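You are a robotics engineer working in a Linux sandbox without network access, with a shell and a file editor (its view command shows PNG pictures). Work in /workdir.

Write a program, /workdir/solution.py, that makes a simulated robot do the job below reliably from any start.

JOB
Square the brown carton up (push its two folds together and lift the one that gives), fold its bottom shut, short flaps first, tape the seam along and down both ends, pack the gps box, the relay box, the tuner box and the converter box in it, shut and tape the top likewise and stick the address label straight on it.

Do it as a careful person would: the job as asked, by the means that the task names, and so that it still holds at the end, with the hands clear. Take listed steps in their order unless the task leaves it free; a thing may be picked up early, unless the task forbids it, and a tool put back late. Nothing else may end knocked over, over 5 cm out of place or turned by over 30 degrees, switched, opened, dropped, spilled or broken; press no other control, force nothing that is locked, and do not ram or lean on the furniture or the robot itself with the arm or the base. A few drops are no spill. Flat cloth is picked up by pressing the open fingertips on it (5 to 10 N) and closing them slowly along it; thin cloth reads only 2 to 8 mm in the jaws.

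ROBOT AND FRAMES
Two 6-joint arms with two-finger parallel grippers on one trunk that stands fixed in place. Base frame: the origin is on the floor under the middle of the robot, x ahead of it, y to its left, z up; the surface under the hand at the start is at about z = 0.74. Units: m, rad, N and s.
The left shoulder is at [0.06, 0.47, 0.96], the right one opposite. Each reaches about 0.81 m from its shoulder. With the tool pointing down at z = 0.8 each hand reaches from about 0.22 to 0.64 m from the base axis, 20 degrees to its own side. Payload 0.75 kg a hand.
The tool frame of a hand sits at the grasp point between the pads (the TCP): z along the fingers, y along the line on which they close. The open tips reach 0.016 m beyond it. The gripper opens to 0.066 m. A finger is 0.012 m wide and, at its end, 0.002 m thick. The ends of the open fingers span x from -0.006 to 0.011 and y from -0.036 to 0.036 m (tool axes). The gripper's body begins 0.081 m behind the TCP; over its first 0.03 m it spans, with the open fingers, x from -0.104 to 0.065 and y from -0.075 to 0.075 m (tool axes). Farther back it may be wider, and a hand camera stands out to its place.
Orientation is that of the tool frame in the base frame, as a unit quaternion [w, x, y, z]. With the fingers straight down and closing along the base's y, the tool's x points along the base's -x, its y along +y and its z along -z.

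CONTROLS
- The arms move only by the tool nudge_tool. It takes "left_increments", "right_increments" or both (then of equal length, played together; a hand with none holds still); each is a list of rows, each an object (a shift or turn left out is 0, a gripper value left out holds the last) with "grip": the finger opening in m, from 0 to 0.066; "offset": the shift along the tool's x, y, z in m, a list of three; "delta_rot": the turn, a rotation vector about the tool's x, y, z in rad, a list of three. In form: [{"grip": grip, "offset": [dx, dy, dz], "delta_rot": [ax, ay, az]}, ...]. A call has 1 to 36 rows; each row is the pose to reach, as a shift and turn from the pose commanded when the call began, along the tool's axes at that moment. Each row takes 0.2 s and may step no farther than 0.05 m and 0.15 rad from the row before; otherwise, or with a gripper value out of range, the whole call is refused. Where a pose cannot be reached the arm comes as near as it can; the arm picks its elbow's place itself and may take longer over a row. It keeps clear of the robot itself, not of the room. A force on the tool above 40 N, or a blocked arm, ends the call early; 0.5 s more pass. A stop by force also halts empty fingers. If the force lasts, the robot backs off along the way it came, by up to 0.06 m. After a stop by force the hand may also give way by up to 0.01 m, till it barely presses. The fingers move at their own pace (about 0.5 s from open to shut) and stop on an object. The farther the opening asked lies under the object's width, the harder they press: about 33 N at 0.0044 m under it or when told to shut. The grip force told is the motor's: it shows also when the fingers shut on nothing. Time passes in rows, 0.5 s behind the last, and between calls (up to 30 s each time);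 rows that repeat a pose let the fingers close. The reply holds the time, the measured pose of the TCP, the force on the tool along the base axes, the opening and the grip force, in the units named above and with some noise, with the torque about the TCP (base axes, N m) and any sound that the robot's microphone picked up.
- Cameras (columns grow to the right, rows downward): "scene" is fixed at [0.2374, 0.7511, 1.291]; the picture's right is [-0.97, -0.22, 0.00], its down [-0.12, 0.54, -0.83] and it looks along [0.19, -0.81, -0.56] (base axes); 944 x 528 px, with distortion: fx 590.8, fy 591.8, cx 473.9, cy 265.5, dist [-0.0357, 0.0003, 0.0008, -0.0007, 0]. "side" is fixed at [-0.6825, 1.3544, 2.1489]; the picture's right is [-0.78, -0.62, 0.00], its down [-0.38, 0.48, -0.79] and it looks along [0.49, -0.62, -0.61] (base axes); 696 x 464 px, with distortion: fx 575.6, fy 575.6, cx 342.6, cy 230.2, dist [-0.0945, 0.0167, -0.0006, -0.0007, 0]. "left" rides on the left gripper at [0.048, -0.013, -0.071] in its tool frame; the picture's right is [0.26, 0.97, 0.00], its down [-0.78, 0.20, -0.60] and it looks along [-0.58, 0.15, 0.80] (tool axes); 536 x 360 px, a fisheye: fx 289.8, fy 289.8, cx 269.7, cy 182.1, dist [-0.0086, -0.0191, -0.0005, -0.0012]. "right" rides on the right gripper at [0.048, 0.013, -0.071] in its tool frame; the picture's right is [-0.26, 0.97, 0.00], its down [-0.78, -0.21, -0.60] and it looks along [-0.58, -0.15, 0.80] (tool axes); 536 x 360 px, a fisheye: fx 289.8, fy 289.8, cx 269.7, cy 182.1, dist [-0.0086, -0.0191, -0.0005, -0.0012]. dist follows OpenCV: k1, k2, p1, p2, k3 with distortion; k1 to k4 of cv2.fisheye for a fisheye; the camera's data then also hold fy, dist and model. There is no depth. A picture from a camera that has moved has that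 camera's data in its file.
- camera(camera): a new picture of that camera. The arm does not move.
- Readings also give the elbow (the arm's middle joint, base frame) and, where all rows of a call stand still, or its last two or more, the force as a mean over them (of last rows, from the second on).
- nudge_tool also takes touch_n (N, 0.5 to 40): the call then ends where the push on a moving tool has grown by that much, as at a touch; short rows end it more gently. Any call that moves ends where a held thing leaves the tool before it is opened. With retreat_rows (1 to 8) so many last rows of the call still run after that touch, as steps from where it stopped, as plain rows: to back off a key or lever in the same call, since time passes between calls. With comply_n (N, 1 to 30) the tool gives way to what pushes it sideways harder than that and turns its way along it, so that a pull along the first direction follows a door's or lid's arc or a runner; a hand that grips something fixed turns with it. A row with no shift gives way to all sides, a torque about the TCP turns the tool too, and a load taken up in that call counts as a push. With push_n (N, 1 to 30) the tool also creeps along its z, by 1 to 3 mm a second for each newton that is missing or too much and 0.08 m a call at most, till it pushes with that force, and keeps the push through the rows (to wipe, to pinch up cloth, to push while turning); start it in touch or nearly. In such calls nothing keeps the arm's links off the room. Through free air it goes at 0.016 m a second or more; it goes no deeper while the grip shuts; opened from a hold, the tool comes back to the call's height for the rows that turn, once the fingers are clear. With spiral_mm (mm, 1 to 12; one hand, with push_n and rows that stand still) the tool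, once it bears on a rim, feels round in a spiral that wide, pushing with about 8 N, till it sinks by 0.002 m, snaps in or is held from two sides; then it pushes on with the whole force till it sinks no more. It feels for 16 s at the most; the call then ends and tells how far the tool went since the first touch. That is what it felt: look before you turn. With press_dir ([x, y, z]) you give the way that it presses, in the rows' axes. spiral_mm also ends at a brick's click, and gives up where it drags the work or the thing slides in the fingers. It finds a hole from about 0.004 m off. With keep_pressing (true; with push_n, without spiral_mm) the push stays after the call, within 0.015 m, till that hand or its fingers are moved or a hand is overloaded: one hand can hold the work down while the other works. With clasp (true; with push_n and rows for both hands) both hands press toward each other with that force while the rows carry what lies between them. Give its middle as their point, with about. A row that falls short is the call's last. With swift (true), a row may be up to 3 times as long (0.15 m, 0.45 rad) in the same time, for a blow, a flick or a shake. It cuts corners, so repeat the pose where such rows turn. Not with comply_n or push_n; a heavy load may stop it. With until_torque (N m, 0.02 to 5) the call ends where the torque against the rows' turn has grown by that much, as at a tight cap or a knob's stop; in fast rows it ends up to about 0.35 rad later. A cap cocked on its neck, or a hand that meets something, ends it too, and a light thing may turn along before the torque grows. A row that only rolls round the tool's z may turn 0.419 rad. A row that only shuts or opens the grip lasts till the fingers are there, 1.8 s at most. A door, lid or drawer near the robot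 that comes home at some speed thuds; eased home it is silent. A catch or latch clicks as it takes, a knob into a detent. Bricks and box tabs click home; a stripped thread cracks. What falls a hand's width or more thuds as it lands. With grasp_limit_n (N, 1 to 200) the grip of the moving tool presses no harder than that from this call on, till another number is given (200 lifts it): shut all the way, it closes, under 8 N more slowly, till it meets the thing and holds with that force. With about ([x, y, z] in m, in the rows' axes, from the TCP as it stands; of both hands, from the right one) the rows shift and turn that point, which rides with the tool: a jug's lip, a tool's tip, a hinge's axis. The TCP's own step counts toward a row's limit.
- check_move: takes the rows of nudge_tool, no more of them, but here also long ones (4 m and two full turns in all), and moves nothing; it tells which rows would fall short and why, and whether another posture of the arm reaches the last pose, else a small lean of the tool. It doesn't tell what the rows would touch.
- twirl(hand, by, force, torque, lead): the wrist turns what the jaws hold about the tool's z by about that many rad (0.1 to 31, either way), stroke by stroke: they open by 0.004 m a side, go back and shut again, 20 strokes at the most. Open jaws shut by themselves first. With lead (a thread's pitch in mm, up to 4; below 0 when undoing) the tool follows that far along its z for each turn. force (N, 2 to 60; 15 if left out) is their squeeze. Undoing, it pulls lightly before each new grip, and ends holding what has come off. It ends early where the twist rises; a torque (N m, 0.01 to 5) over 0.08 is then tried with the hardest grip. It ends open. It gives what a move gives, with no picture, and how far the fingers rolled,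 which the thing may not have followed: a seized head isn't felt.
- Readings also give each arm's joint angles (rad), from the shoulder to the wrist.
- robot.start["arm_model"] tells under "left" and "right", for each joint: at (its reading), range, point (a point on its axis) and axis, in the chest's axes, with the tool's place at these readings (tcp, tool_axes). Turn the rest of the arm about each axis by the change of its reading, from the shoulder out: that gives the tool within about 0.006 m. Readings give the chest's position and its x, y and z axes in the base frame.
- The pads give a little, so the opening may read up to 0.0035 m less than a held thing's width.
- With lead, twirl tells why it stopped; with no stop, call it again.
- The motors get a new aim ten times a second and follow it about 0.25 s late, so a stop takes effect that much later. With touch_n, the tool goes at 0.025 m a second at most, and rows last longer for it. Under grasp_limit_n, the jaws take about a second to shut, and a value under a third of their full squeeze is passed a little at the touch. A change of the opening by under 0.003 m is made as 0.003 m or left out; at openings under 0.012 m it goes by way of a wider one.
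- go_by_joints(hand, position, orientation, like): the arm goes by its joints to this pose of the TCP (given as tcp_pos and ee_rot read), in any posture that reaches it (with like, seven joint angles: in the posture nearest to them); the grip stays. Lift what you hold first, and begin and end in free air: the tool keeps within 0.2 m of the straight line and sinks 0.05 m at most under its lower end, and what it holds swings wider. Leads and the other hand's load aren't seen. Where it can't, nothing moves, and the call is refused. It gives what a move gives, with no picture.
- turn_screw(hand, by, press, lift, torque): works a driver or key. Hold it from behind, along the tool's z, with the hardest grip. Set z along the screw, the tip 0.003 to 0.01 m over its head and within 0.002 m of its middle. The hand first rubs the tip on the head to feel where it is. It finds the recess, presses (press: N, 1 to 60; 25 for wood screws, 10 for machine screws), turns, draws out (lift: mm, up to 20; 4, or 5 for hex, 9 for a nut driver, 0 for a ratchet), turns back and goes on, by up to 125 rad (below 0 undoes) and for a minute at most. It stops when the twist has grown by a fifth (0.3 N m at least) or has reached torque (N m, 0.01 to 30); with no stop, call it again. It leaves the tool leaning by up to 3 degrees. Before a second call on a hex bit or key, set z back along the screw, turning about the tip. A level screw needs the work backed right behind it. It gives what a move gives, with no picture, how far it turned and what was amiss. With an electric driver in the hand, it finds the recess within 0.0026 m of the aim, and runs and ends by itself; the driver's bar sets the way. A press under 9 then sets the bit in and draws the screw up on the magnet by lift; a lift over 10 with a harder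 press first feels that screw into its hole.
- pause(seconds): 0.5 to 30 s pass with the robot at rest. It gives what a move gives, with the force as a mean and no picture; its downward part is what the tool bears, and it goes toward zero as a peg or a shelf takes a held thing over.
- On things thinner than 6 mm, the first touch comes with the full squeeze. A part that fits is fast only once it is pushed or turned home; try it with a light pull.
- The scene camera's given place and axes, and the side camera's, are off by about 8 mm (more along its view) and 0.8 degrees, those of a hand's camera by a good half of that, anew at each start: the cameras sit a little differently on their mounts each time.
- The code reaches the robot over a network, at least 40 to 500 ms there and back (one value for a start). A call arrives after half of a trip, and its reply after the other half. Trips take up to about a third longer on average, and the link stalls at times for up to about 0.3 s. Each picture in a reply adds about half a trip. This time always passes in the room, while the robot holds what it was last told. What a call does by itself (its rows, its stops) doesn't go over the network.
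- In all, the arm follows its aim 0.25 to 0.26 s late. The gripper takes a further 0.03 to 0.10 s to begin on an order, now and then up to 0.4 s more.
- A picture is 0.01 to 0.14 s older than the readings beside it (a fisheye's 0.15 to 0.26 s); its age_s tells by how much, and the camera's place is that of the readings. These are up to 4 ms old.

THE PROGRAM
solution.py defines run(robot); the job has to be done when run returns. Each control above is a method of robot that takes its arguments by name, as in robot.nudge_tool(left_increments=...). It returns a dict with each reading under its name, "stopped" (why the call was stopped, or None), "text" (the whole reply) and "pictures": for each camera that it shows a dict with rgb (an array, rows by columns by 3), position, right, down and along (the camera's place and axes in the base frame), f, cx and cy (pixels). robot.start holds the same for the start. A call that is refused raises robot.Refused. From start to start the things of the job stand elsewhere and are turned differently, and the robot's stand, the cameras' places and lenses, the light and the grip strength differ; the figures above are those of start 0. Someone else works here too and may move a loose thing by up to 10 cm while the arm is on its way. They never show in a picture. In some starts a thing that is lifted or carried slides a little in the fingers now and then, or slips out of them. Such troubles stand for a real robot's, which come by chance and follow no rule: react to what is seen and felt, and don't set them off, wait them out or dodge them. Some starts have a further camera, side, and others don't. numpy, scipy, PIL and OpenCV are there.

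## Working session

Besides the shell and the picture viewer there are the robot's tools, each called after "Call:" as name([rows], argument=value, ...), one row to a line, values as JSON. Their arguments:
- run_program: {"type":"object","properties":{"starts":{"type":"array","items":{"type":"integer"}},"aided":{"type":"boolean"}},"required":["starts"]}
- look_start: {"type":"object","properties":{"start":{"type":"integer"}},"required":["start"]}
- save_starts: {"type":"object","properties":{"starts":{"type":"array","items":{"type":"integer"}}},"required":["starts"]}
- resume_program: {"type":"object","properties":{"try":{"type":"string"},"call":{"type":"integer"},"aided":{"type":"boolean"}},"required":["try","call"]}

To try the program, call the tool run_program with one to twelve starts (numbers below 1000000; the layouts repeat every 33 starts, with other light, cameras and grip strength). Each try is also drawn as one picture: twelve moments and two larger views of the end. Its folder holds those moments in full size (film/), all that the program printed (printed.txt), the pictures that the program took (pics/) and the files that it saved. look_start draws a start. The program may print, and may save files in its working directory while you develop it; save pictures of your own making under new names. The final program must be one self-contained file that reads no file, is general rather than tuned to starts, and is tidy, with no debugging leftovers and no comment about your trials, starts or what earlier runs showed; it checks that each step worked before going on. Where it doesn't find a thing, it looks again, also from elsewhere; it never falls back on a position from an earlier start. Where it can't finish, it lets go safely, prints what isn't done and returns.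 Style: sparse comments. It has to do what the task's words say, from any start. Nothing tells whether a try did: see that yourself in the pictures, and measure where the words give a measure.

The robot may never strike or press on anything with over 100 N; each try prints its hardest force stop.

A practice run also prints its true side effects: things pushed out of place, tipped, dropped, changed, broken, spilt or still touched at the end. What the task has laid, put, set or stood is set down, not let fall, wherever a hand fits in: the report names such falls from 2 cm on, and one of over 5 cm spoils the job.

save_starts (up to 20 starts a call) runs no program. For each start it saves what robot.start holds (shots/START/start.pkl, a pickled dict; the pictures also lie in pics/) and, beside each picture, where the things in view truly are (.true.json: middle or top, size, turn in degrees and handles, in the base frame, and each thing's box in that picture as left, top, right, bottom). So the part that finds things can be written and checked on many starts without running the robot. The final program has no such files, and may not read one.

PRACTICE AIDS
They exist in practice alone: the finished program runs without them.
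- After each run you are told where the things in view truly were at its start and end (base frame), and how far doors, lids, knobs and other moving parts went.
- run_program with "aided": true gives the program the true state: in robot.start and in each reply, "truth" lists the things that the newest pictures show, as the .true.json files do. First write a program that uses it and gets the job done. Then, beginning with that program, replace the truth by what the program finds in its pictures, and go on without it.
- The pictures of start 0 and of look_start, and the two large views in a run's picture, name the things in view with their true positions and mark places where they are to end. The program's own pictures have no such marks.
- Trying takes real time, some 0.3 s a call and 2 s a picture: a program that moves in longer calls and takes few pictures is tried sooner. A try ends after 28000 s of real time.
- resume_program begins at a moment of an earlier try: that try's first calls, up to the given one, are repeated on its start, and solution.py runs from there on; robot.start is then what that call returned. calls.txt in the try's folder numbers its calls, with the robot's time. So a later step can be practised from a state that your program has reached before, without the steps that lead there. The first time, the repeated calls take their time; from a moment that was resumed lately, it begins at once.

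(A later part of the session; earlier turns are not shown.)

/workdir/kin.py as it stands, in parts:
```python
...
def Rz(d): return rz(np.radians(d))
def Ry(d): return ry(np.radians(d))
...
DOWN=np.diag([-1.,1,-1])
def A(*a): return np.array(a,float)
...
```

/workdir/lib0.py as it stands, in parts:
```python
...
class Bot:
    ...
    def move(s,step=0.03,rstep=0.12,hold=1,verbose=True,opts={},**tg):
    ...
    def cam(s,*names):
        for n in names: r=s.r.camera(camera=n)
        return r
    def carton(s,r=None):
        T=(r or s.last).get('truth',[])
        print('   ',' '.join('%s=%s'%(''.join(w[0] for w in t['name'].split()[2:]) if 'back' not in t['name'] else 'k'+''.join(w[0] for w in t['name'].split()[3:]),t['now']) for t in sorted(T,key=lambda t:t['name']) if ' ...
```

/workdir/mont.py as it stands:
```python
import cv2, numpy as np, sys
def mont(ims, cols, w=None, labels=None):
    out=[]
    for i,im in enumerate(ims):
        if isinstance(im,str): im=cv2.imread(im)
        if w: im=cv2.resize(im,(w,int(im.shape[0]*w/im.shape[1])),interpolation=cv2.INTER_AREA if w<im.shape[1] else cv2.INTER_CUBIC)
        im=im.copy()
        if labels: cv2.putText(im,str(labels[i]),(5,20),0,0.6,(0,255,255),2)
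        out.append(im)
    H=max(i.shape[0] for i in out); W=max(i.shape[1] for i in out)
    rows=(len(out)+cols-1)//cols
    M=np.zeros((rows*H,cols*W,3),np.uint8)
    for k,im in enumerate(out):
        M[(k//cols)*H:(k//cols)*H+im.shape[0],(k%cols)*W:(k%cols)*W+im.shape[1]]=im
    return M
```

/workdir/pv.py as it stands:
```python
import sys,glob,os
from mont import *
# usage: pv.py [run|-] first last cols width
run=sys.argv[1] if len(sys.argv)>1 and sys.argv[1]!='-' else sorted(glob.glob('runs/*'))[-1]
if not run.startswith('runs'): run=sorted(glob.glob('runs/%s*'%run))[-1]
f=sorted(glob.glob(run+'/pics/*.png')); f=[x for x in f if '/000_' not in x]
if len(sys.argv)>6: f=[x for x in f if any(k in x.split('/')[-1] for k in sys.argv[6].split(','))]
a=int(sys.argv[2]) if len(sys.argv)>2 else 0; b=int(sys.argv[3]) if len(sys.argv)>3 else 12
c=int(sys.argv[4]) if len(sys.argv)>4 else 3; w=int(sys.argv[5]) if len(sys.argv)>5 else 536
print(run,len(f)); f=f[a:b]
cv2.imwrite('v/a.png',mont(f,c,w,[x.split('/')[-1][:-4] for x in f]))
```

View /workdir/v/a.png

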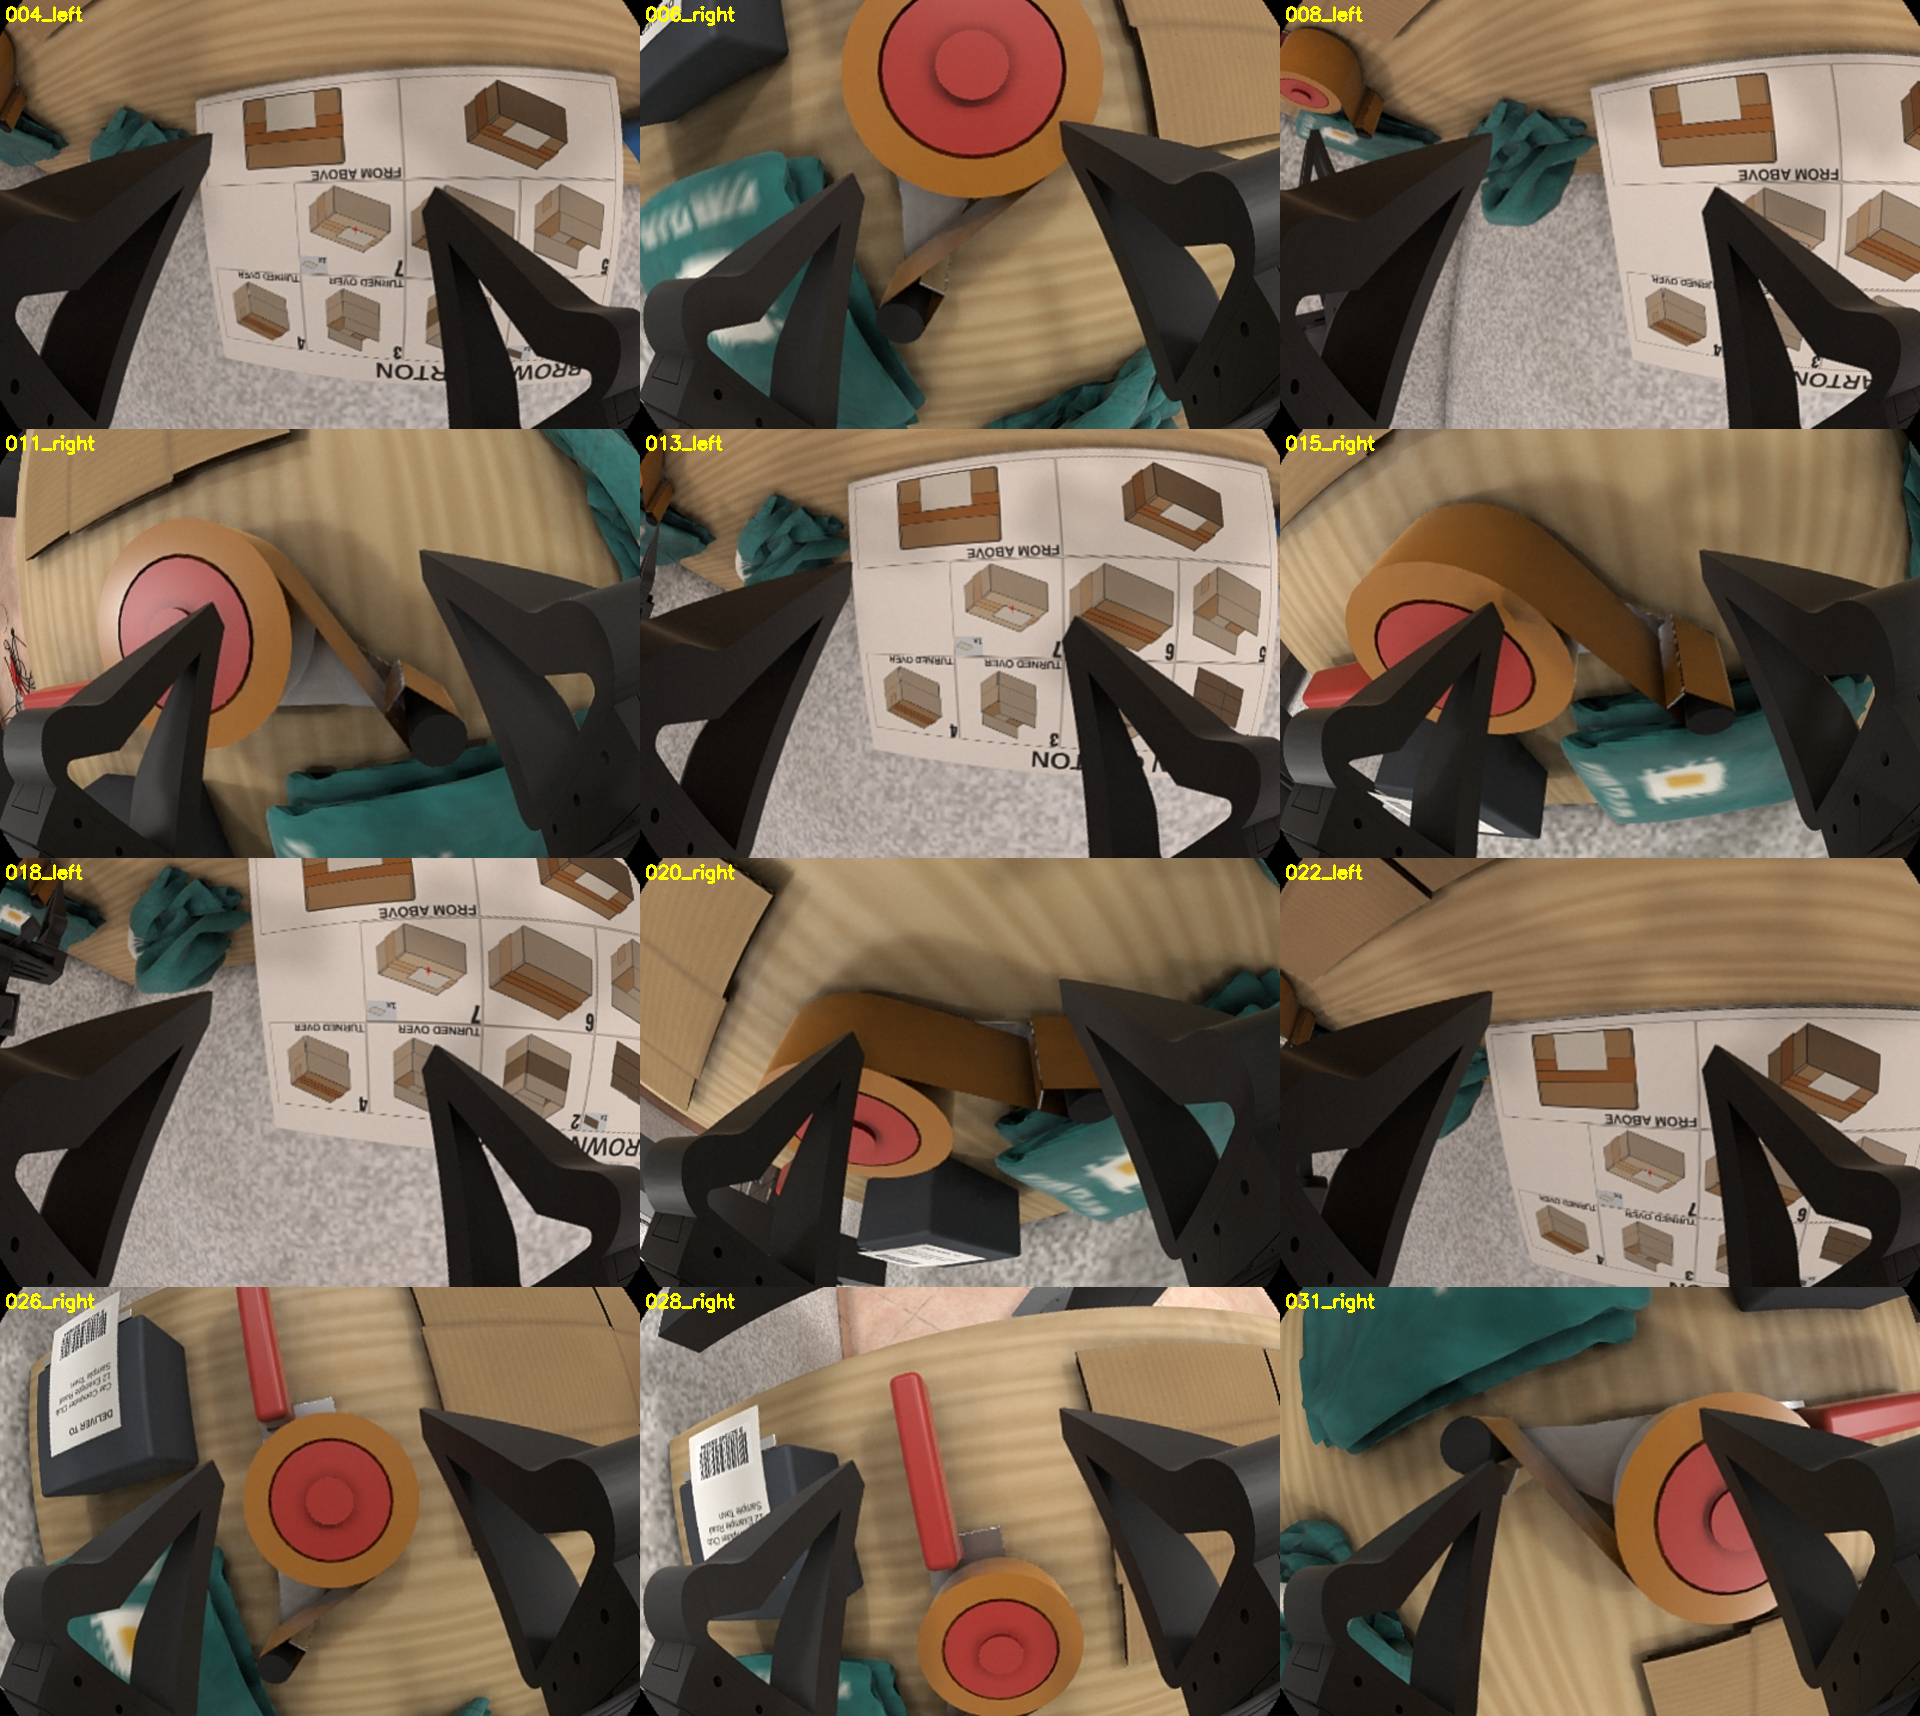

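```bash
cd /workdir; cat > cam.py <<'E'
import json
from kin import *
class Cam:
    def __init__(s,d,img=None):
        s.p=np.array(d['position'],float); M=np.column_stack([d['right'],d['down'],d['along']]); U,_,V=np.linalg.svd(M); s.R=U@V
        s.f=np.array([d['f'],d.get('fy',d['f'])]); s.c=np.array([d['cx'],d['cy']]); s.k=np.array(d['dist'],float); s.fish=d['model']=='fisheye'; s.img=img
    def proj(s,P):
        X=(np.asarray(P,float)-s.p)@s.R; r=np.hypot(X[...,0],X[...,1])+1e-12; k=s.k
        if s.fish:
            t=np.arctan2(r,X[...,2]); t=np.minimum(t,1.35); t2=t*t; u=X[...,:2]*(t*(1+t2*(k[0]+t2*(k[1]+t2*(k[2]+t2*k[3]))))/r)[...,None]
        else:
            x,y=X[...,0]/X[...,2],X[...,1]/X[...,2]; r2=x*x+y*y; g=1+r2*(k[0]+r2*(k[1]+r2*k[4]))
            u=np.stack([x*g+2*k[2]*x*y+k[3]*(r2+2*x*x),y*g+k[2]*(r2+2*y*y)+2*k[3]*x*y],-1)
        return u*s.f+s.c
    def ray(s,uv):
        u=(np.asarray(uv,float)-s.c)/s.f; k=s.k
        if s.fish:
            r=np.hypot(u[...,0],u[...,1])+1e-12; t=r.copy()
            for _ in range(10): t2=t*t; t=r/(1+t2*(k[0]+t2*(k[1]+t2*(k[2]+t2*k[3]))))
            d=np.concatenate([u*(np.sin(t)/r)[...,None],np.cos(t)[...,None]],-1)
        else:
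            x=u.copy()
            for _ in range(8):
                r2=(x*x).sum(-1); a,b=x[...,0],x[...,1]
                x=(u-np.stack([2*k[2]*a*b+k[3]*(r2+2*a*a),k[2]*(r2+2*b*b)+2*k[3]*a*b],-1))/(1+r2*(k[0]+r2*(k[1]+r2*k[4])))[...,None]
            d=np.concatenate([x,np.ones(x.shape[:-1]+(1,))],-1); d/=np.linalg.norm(d,axis=-1,keepdims=True)
        return d@s.R.T
    def at_z(s,uv,z):
        d=s.ray(uv); return s.p+d*((z-s.p[2])/d[...,2])[...,None]
    def rect(s,o,u,v,w,h,res):
        i,j=np.meshgrid(np.arange(int(w/res)),np.arange(int(h/res)))
        P=np.asarray(o)+i[...,None]*res*np.asarray(u,float)+j[...,None]*res*np.asarray(v,float)
        m=s.proj(P).astype(np.float32); return cv2.remap(s.img,m[...,0],m[...,1],cv2.INTER_CUBIC)
def load(f):
    f=f.replace('.png',''); return Cam(json.load(open(f+'.json')),cv2.imread(f+'.png'))
E
python3 - <<'E'
import sys; sys.path.insert(0,'/workdir')
from cam import *; from mont import mont
d='/workdir/runs/005_start0/pics/'
ims=[]
for n in ['006_right','011_right','031_right','028_right']:
    c=load(d+n); im=c.rect([0.27,-0.29,0.796],[1,0,0],[0,-1,0],0.35,0.17,0.0004)
    for x in np.arange(0.28,0.62,0.02): cv2.line(im,(int((x-.27)/.0004),0),(int((x-.27)/.0004),8),(255,255,255)); cv2.putText(im,'%d'%round(x*100),(int((x-.27)/.0004)-8,20),0,.35,(255,255,255))
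    for y in np.arange(-0.30,-0.46,-0.02): cv2.line(im,(0,int((-.29-y)/.0004)),(8,int((-.29-y)/.0004)),(255,255,255)); cv2.putText(im,'%d'%round(y*100),(10,int((-.29-y)/.0004)+4),0,.35,(255,255,255))
    ims.append(im)
for n in ['013_left','006_right']:
    im=cv2.imread(d+n+'.png')
    im=im[10:200,180:520][::-1,::-1] if 'left' in n else im[140:300,160:360]
    ims.append(cv2.resize(im,None,fx=2.5,fy=2.5,interpolation=cv2.INTER_CUBIC))
cv2.imwrite('/workdir/v/a.png',mont(ims,2))
E
```

```text
(no output)
```

View /workdir/v/a.png

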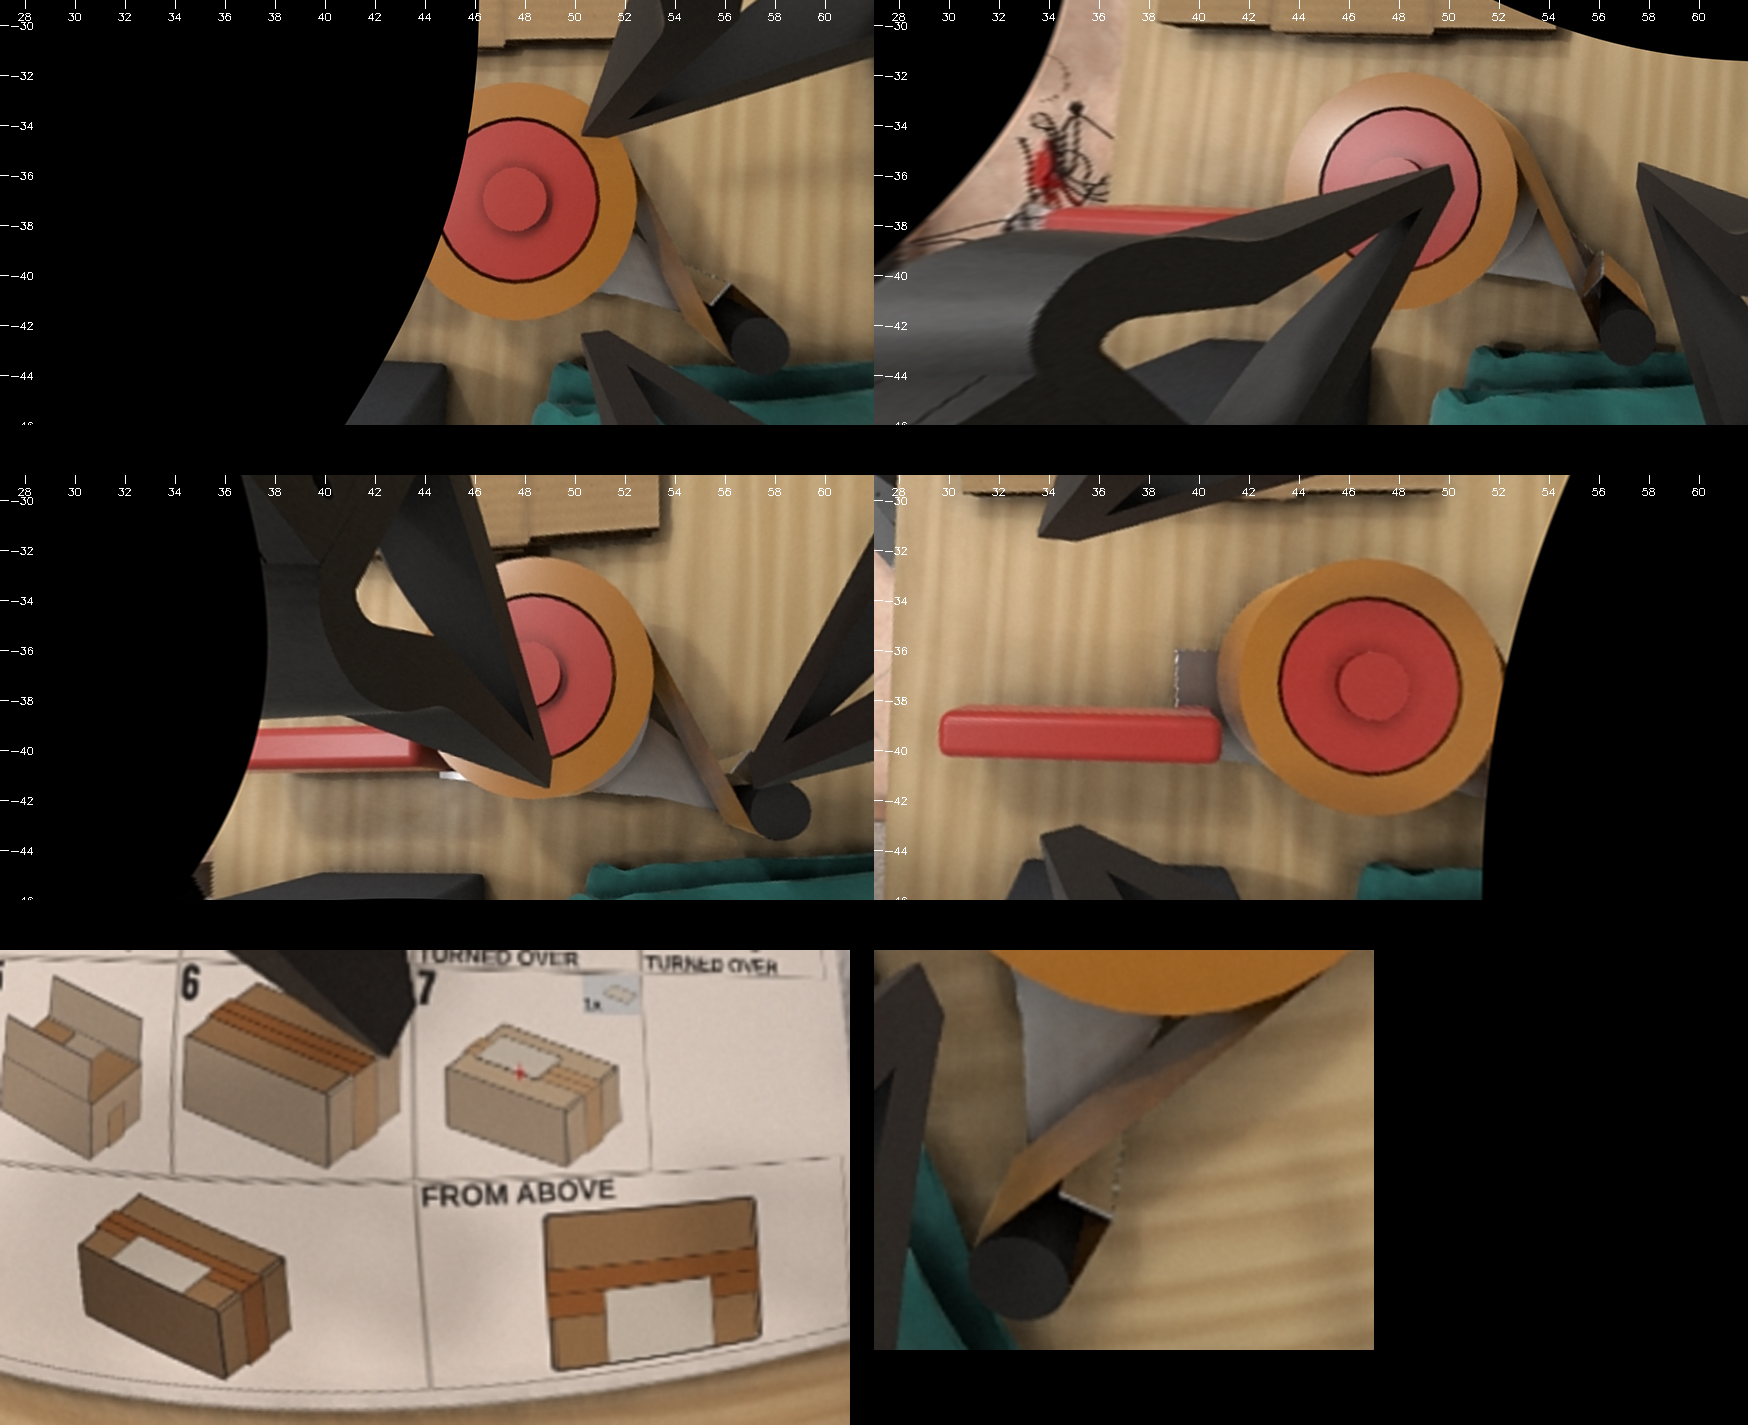

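```bash
cd /workdir
cat kin.py lib0.py > solution.py; cat >> solution.py <<'E'
def tool(az,pitch,roll=0):
    return Rz(az)@Ry(pitch-90)@DOWN@Rz(roll)
def tip(p,R,g=None):
    return (A(*p)-R[:,2]*0.016,R)+(() if g is None else (g,))
def run(robot):
    b=Bot(robot)
    L,Rr='left','right'
    RL=tool(-90,50); RR=tool(90,55)
    b.move(left=tip((0.408,0.11,0.86),RL,0.066),right=tip((0.408,-0.285,0.90),RR,0.066))
    b.move(left=tip((0.408,0.11,0.77),RL),right=tip((0.408,-0.285,0.81),RR)); 
    b.cam('scene','left','right')
    RR=tool(90,75)
    b.move(right=tip((0.408,-0.288,0.77),RR)); 
    for z in (0.755,0.745,0.74,0.735):
        b.move(left=tip((0.408,0.11,z),RL),right=tip((0.408,-0.288,z),RR)); 
    b.cam('left','right')
    for y in (0.005,0.01,0.015,0.02,0.025):
        b.move(left=tip((0.408,0.11-y*0.6,0.738),RL),right=tip((0.408,-0.288+y,0.738),RR)); b.carton()
    for th in (5,10,20,30,45,60,75,90):
        t=np.radians(th); r=0.14
        b.move(right=tip((0.408,-0.123-r*np.cos(t),0.738+r*np.sin(t)),tool(90,75-th*0.5)),step=0.01); b.carton()
        if th in (10,45,90): b.cam('scene')
    b.move(right=tip((0.408,-0.22,0.90),tool(90,40)),step=0.02); b.carton()
    r=robot.pause(seconds=3); b.carton(r)
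E
```

```text
(no output)
```

Call:
run_program(starts=[0], aided=true)

```text
start 0: the program ran to its end; ended at 38 s after 30 calls; force stops 0; side effects: pc carton left is still touched; pc carton right is still touched; picture: runs/006_start0/film.png
truly, at the start (base frame, m): brown carton middle [0.408, -0.013, 0.742], turned -90.0 degrees; gps box middle [0.335, 0.333, 0.76], turned -81.0 degrees; brown carton inside top [0.363, -0.013, 0.818], turned -90.0 degrees; relay box middle [0.357, 0.245, 0.757], turned -81.0 degrees; tuner box middle [0.456, 0.355, 0.756], turned -81.0 degrees; converter box middle [0.477, 0.264, 0.762], turned -81.0 degrees; address label middle [0.342, -0.528, 0.815], turned -90.0 degrees; black order tray middle [0.409, 0.299, 0.747], turned -81.0 degrees; brown carton front bottom flap middle [0.319, -0.013, 0.742], turned to 0.0 degrees (shut 90.0, open 0.0); brown carton left wall middle [0.408, 0.022, 0.748], turned to 2.0 degrees (shut 90.0, open 0.0); brown carton left bottom flap middle [0.323, 0.022, 0.748], turned to 0.0 degrees (shut 90.0, open 0.0); brown carton back bottom flap middle [0.319, -0.163, 0.751], turned to 0.0 degrees (shut 90.0, open 0.0); brown carton left top flap middle [0.493, 0.022, 0.748], turned to 0.0 degrees (shut 90.0, open 0.0); brown carton back wall middle [0.408, -0.163, 0.751], turned to 178.0 degrees (shut 90.0, open 0.0); brown carton front top flap middle [0.497, -0.013, 0.742], turned to 0.0 degrees (shut 90.0, open 0.0); brown carton back top flap middle [0.497, -0.163, 0.751], turned to 0.0 degrees (shut 90.0, open 0.0)
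truly, at the end (base frame, m): brown carton middle [0.421, 0.005, 0.794], turned -89.0 degrees; gps box middle [0.335, 0.333, 0.76], turned -81.0 degrees; brown carton inside top [0.376, 0.041, 0.861], turned -89.0 degrees; relay box middle [0.357, 0.245, 0.757], turned -81.0 degrees; tuner box middle [0.456, 0.355, 0.756], turned -81.0 degrees; converter box middle [0.477, 0.264, 0.762], turned -81.0 degrees; address label middle [0.342, -0.528, 0.815], turned -90.0 degrees; brown carton right wall middle [0.423, -0.157, 0.884], turned to 2.1 degrees (shut 90.0, open 0.0); brown carton left wall middle [0.421, 0.039, 0.783], turned to 2.1 degrees (shut 90.0, open 0.0); brown carton right bottom flap middle [0.338, -0.157, 0.884], turned to -0.1 degrees (shut 90.0, open 0.0); brown carton back wall middle [0.423, -0.122, 0.873], turned to 177.9 degrees (shut 90.0, open 0.0); brown carton left top flap middle [0.506, 0.04, 0.783], turned to 0.0 degrees (shut 90.0, open 0.0); brown carton left bottom flap middle [0.336, 0.038, 0.783], turned to 0.0 degrees (shut 90.0, open 0.0); brown carton right top flap middle [0.508, -0.156, 0.884], turned to -0.1 degrees (shut 90.0, open 0.0); brown carton back bottom flap middle [0.334, -0.123, 0.873], turned to 0.1 degrees (shut 90.0, open 0.0); brown carton front top flap middle [0.51, 0.006, 0.794], turned to 0.0 degrees (shut 90.0, open 0.0)
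truly, parts that move: brown carton front bottom flap turns from 90 (shut) to 0 (open) degrees: 0 at the start, 0 to 0 on the way, 0 at the end; brown carton left wall turns from 90 (shut) to 0 (open) degrees: 2 at the start, 2 to 2.1 on the way, 2.1 at the end; brown carton left bottom flap turns from 90 (shut) to 0 (open) degrees: 0 at the start, 0 to 0 on the way, 0 at the end; brown carton back bottom flap turns from 90 (shut) to 0 (open) degrees: 0 at the start, 0 to 0.1 on the way, 0.1 at the end; brown carton left top flap turns from 90 (shut) to 0 (open) degrees: 0 at the start, 0 to 0 on the way, 0 at the end; brown carton back wall turns from 90 (shut) to 0 (open) degrees: 178 at the start, 177.9 to 178 on the way, 177.9 at the end; brown carton front top flap turns from 90 (shut) to 0 (open) degrees: 0 at the start, 0 to 0 on the way, 0 at the end; brown carton back top flap turns from 90 (shut) to 0 (open) degrees: 0 at the start, 0 to 0.1 on the way, 0.1 at the end
 rbf=-0.0 rw=2.0 [([0.409, -0.01, 0.742], -90.0, 0)]
left t 18.8 p [0.4169 0.1162 0.7601] err [ 8.9 10.9  9.8] rerr [-0.8  0.1  1.4] F [-10.3, 16.5, 20.2] w 0.0659
right t 18.8 p [ 0.4108 -0.2762  0.7581] err [ 2.8 -9.1  4.6] rerr [ 0.5  0.4 -2.2] F [-7.4, -9.6, 12.9] w 0.0651
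    ktf=0.0 kw=178.0 ftf=0.0 lbf=0.0 ltf=0.0 lw=2.0 rbf=-0.0 rw=2.0 [([0.409, -0.008, 0.742], -91.0, 0)]
right t 20.1 p [ 0.411  -0.2764  0.7592] err [ 3.  -9.1 -6.3] rerr [ 0.1  0.7 -1.7] F [3.7, -5.6, -2.1] w 0.0659
    ktf=0.0 kw=178.0 ftf=0.0 lbf=0.0 ltf=0.0 lw=2.0 rbf=-0.0 rw=2.0 [([0.41, -0.008, 0.742], -91.0, 0)]
right t 21.5 p [ 0.4108 -0.2773  0.7695] err [  2.8 -11.   -7.8] rerr [-0.4  1.1 -1.9] F [3.7, -5.1, -2.9] w 0.0659
    ktf=0.0 kw=178.0 ftf=0.0 lbf=0.0 ltf=0.0 lw=2.0 rbf=-0.0 rw=2.0 [([0.41, -0.008, 0.745], -91.0, 2)]
right t 23.3 p [ 0.4134 -0.2774  0.7925] err [  5.4 -16.1  -7.9] rerr [-0.6  0.8 -1.7] F [3.9, -9.2, -2.0] w 0.0659
    ktf=0.0 kw=178.0 ftf=0.0 lbf=0.0 ltf=0.0 lw=2.0 rbf=-0.0 rw=2.0 [([0.411, -0.008, 0.753], -91.0, 6)]
right t 24.9 p [ 0.4148 -0.2754  0.8127] err [  6.8 -23.2  -9.2] rerr [-1.   0.5 -1.3] F [1.4, -13.4, 0.1] w 0.0659
    ktf=0.0 kw=178.0 ftf=0.0 lbf=0.0 ltf=0.0 lw=2.0 rbf=-0.0 rw=2.0 [([0.411, -0.007, 0.76], -90.0, 10)]
right t 26.6 p [ 0.4216 -0.2658  0.8409] err [ 13.6 -34.1  -8.8] rerr [-1.4 -1.  -1.6] F [1.1, -22.0, 4.3] w 0.0659
    ktf=0.0 kw=178.0 ftf=0.0 lbf=0.0 ltf=0.0 lw=2.0 rbf=-0.0 rw=2.0 [([0.416, -0.003, 0.77], -90.0, 15)]
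right t 28.7 p [ 0.4311 -0.2528  0.8636] err [ 23.1 -48.5  -7. ] rerr [-1.6 -1.5 -3.5] F [-1.7, -28.6, 7.4] w 0.0659
    ktf=0.0 kw=178.0 fbf=0.0 ftf=0.0 lbf=0.0 ltf=0.0 lw=2.1 rbf=-0.0 rw=2.0 [([0.423, 0.006, 0.777], -89.0, 19)]
right t 30.4 p [ 0.4072 -0.1731  0.8835] err [-0.8 -1.2  0.5] rerr [ 0.4  0.4 -0.4] F [-4.4, -0.8, 1.0] w 0.0659
    kbf=0.1 ktf=0.1 kw=178.0 ftf=0.0 lbf=0.0 ltf=0.0 lw=2.0 rbf=-0.1 rw=2.0 [([0.421, 0.011, 0.802], -89.0, 33)]
right t 32.1 p [ 0.4069 -0.1399  0.8856] err [-1.1 -3.  -0.4] rerr [-0.   0.5 -0.4] F [-4.0, -2.7, 0.5] w 0.0659
    kbf=0.1 ktf=0.1 kw=178.0 ftf=0.0 lbf=0.0 ltf=0.0 lw=2.0 rbf=-0.1 rw=2.0 [([0.422, 0.013, 0.806], -89.0, 36)]
right t 34.4 p [ 0.4063 -0.2299  0.9054] err [-1.7  2.4 -4.9] rerr [0.3 0.9 0.1] F [3.6, 0.0, -3.3] w 0.0659
    kbf=0.1 kw=177.9 fbf=0.0 ftf=0.0 lbf=0.0 ltf=0.0 lw=2.1 rbf=-0.1 rw=2.1 [([0.421, 0.005, 0.794], -89.0, 28)]
    kbf=0.1 kw=177.9 fbf=0.0 ftf=0.0 lbf=0.0 ltf=0.0 lw=2.1 rbf=-0.1 rw=2.1 [([0.421, 0.005, 0.794], -89.0, 28)]
```

```bash
cd /workdir; head -32 runs/006_start0/printed.txt; python3 pv.py - 0 9 3 640
```

```text
left t 3.9 p [0.4046 0.1208 0.8734] err [-3.4  0.5  1.1] rerr [ 0.1 -0.2 -0.2] F [-2.4, 2.7, 1.2] w 0.0659
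right t 3.9 p [ 0.4034 -0.2932  0.9128] err [-4.6  1.  -0.3] rerr [0.5 0.4 0. ] F [-3.7, -0.5, 0.0] w 0.0659
left t 5.4 p [0.4077 0.1178 0.7896] err [-0.3 -2.5  7.3] rerr [-0.6 -0.5 -0.5] F [0.1, -0.3, 2.0] w 0.0659
right t 5.4 p [ 0.4083 -0.2912  0.8273] err [0.3 3.  4.2] rerr [ 0.9 -0.4  0.1] F [1.3, 0.1, 2.5] w 0.0659
right t 7.9 p [ 0.4042 -0.29    0.7871] err [-3.8  2.1  1.6] rerr [ 0.8  0.5 -0.2] F [-3.9, -1.0, 2.0] w 0.0659
left t 9.1 p [0.4061 0.1193 0.7722] err [-1.9 -1.   4.9] rerr [-0.3 -0.2 -0.4] F [-0.5, 1.6, 1.6] w 0.0659
right t 9.1 p [ 0.405  -0.2896  0.7731] err [-3.   2.5  2.6] rerr [ 0.6  0.5 -0. ] F [-2.0, -1.6, 1.8] w 0.0659
left t 10.2 p [0.4052 0.1198 0.7608] err [-2.8 -0.5  3.5] rerr [-0.2  0.  -0.4] F [-3.0, 1.5, 1.4] w 0.0659
right t 10.2 p [ 0.4053 -0.2871  0.7645] err [-2.7  5.   4. ] rerr [ 0.8 -0.1  0.7] F [-1.6, -0.8, 4.8] w 0.0659
left t 11.3 p [0.4063 0.1196 0.7602] err [-1.7 -0.7  7.9] rerr [-0.5  0.1 -0.1] F [-7.3, 8.2, 14.4] w 0.0659
right t 11.3 p [ 0.4051 -0.285   0.7601] err [-2.9  7.1  4.6] rerr [ 0.8 -0.2  1.4] F [-3.1, 1.2, 5.7] w 0.0659
left t 12.4 p [0.4069 0.1197 0.7602] err [-1.1 -0.6 12.9] rerr [-0.9  0.2  0. ] F [-14.6, 15.2, 23.8] w 0.0655
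right t 12.4 p [ 0.4066 -0.2838  0.7582] err [-1.4  8.3  7.7] rerr [ 1.  -0.4  1.4] F [-5.3, 0.5, 11.3] w 0.0655
left t 14.2 p [0.4086 0.1192 0.7602] err [0.6 1.9 9.9] rerr [-0.9  0.2  0. ] F [-11.1, 11.8, 16.9] w 0.0655
right t 14.2 p [ 0.407  -0.2825  0.7582] err [-1.   4.6  4.7] rerr [ 0.8 -0.4  0.9] F [-3.1, 0.3, 4.3] w 0.0659
    kbf=0.0 ktf=0.0 kw=178.0 lbf=0.0 ltf=0.0 lw=2.0 rbf=-0.0 rw=2.0 [([0.408, -0.013, 0.742], -90.0, 0)]
left t 15.4 p [0.4117 0.1186 0.76  ] err [3.7 4.3 9.7] rerr [-0.8  0.1  0.5] F [-10.3, 13.1, 16.8] w 0.0659
right t 15.4 p [ 0.4081 -0.2805  0.7577] err [0.1 1.6 4.2] rerr [ 0.8 -0.2 -0.1] F [-5.2, -3.6, 9.4] w 0.0655
    kbf=0.0 ktf=0.0 kw=178.0 lbf=0.0 ltf=0.0 lw=2.0 rbf=-0.0 rw=2.0 [([0.408, -0.012, 0.742], -90.0, 0)]
left t 16.5 p [0.4136 0.1181 0.7602] err [5.6 6.8 9.9] rerr [-0.8  0.2  0.7] F [-10.8, 14.8, 18.9] w 0.0659
right t 16.5 p [ 0.4084 -0.2798  0.7579] err [ 0.4 -2.7  4.4] rerr [ 0.7  0.  -0.7] F [-5.4, -5.0, 8.0] w 0.0655
    kbf=0.0 ktf=0.0 kw=178.0 lbf=0.0 ltf=0.0 lw=2.0 rbf=-0.0 rw=2.0 [([0.408, -0.012, 0.742], -90.0, 0)]
left t 17.6 p [0.4153 0.1172 0.7603] err [ 7.3  8.9 10. ] rerr [-0.8  0.2  1.1] F [-11.5, 14.9, 18.3] w 0.0659
right t 17.6 p [ 0.41   -0.2776  0.758 ] err [ 2.  -5.5  4.5] rerr [ 0.5  0.1 -1.4] F [-4.7, -7.8, 8.7] w 0.0655
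    kbf=0.0 ktf=0.0 kw=178.0 lbf=0.0 ltf=0.0 lw=2.0 rbf=-0.0 rw=2.0 [([0.409, -0.01, 0.742], -90.0, 0)]
left t 18.8 p [0.4169 0.1162 0.7601] err [ 8.9 10.9  9.8] rerr [-0.8  0.1  1.4] F [-10.3, 16.5, 20.2] w 0.0659
right t 18.8 p [ 0.4108 -0.2762  0.7581] err [ 2.8 -9.1  4.6] rerr [ 0.5  0.4 -2.2] F [-7.4, -9.6, 12.9] w 0.0651
    ktf=0.0 kw=178.0 ftf=0.0 lbf=0.0 ltf=0.0 lw=2.0 rbf=-0.0 rw=2.0 [([0.409, -0.008, 0.742], -91.0, 0)]
right t 20.1 p [ 0.411  -0.2764  0.7592] err [ 3.  -9.1 -6.3] rerr [ 0.1  0.7 -1.7] F [3.7, -5.6, -2.1] w 0.0659
    ktf=0.0 kw=178.0 ftf=0.0 lbf=0.0 ltf=0.0 lw=2.0 rbf=-0.0 rw=2.0 [([0.41, -0.008, 0.742], -91.0, 0)]
right t 21.5 p [ 0.4108 -0.2773  0.7695] err [  2.8 -11.   -7.8] rerr [-0.4  1.1 -1.9] F [3.7, -5.1, -2.9] w 0.0659
    ktf=0.0 kw=178.0 ftf=0.0 lbf=0.0 ltf=0.0 lw=2.0 rbf=-0.0 rw=2.0 [([0.41, -0.008, 0.745], -91.0, 2)]
runs/006_start0 8
```

View /workdir/v/a.png

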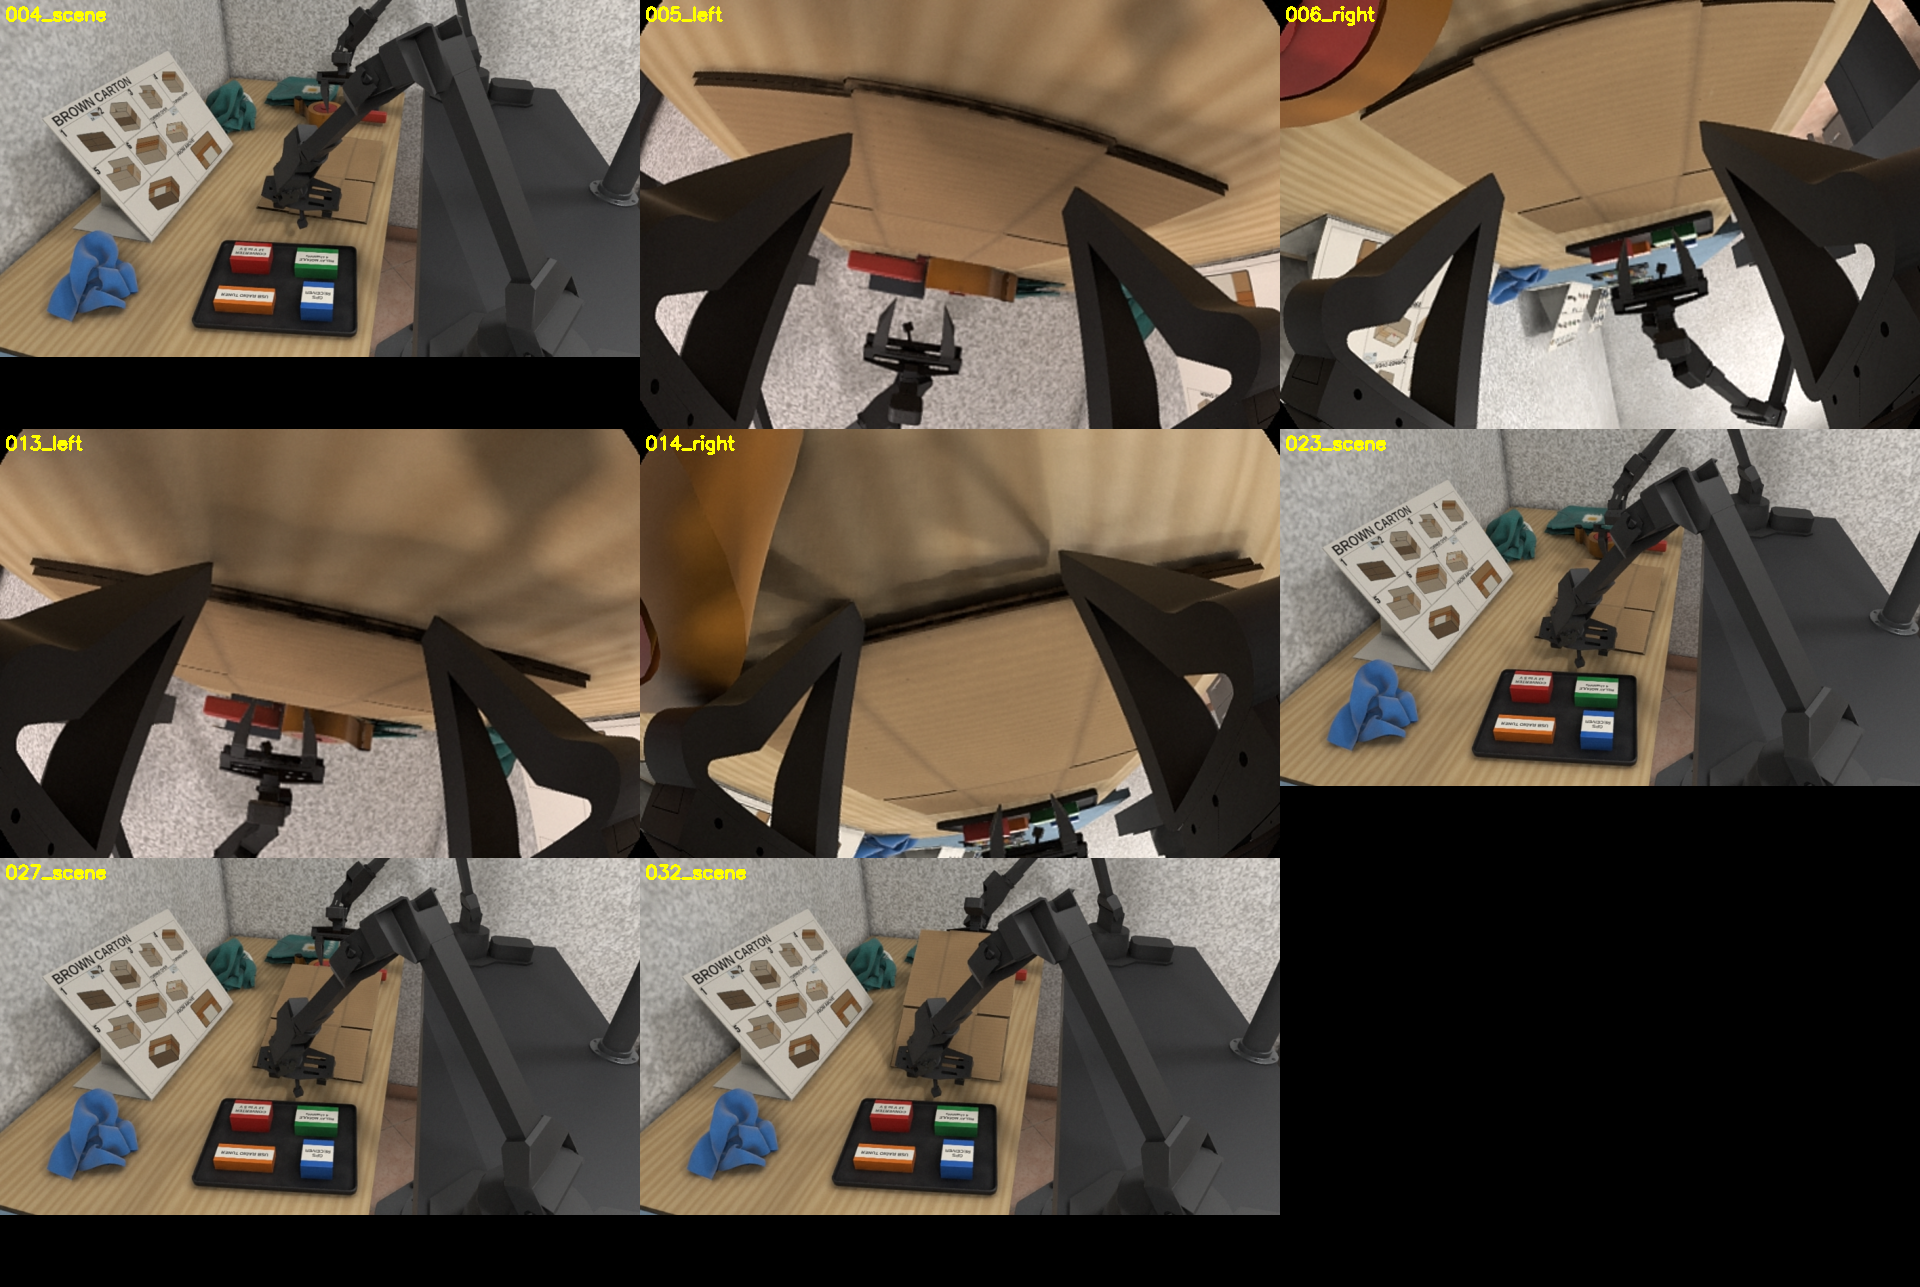

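```bash
cd /workdir; cat >> lib0.py <<'E'
def tool(az,pitch,roll=0):
    return Rz(az)@Ry(pitch-90)@DOWN@Rz(roll)
def tip(p,R,g=None):
    return (A(*p)-R[:,2]*0.016,R)+(() if g is None else (g,))
E
cat kin.py lib0.py > solution.py; cat >> solution.py <<'E'
def run(robot):
    b=Bot(robot)
    L,Rr='left','right'
    RL=DOWN; RR=DOWN
    b.move(left=tip((0.408,0.108,0.86),RL,0.0),right=tip((0.408,-0.285,0.90),RR,0.0),verbose=False)
    b.move(left=tip((0.408,0.108,0.77),RL),right=tip((0.408,-0.288,0.77),RR),verbose=False); 
    b.move(left=tip((0.408,0.108,0.74),RL),right=tip((0.408,-0.288,0.74),RR),step=0.01); 
    b.cam('left','right')
    for y in (0.01,0.02,0.03,0.04,0.05):
        b.move(left=tip((0.408,0.108-y*0.8,0.74),RL),right=tip((0.408,-0.288+y,0.742+y*0.2),RR),step=0.005); b.carton()
    b.cam('left','right','scene')
    for th in (5,10,20):
        t=np.radians(th); r=0.115
        b.move(right=tip((0.408,-0.123-r*np.cos(t),0.742+0.15*np.sin(t)),RR),step=0.01); b.carton()
    b.cam('scene')
E
```

```text
(no output)
```

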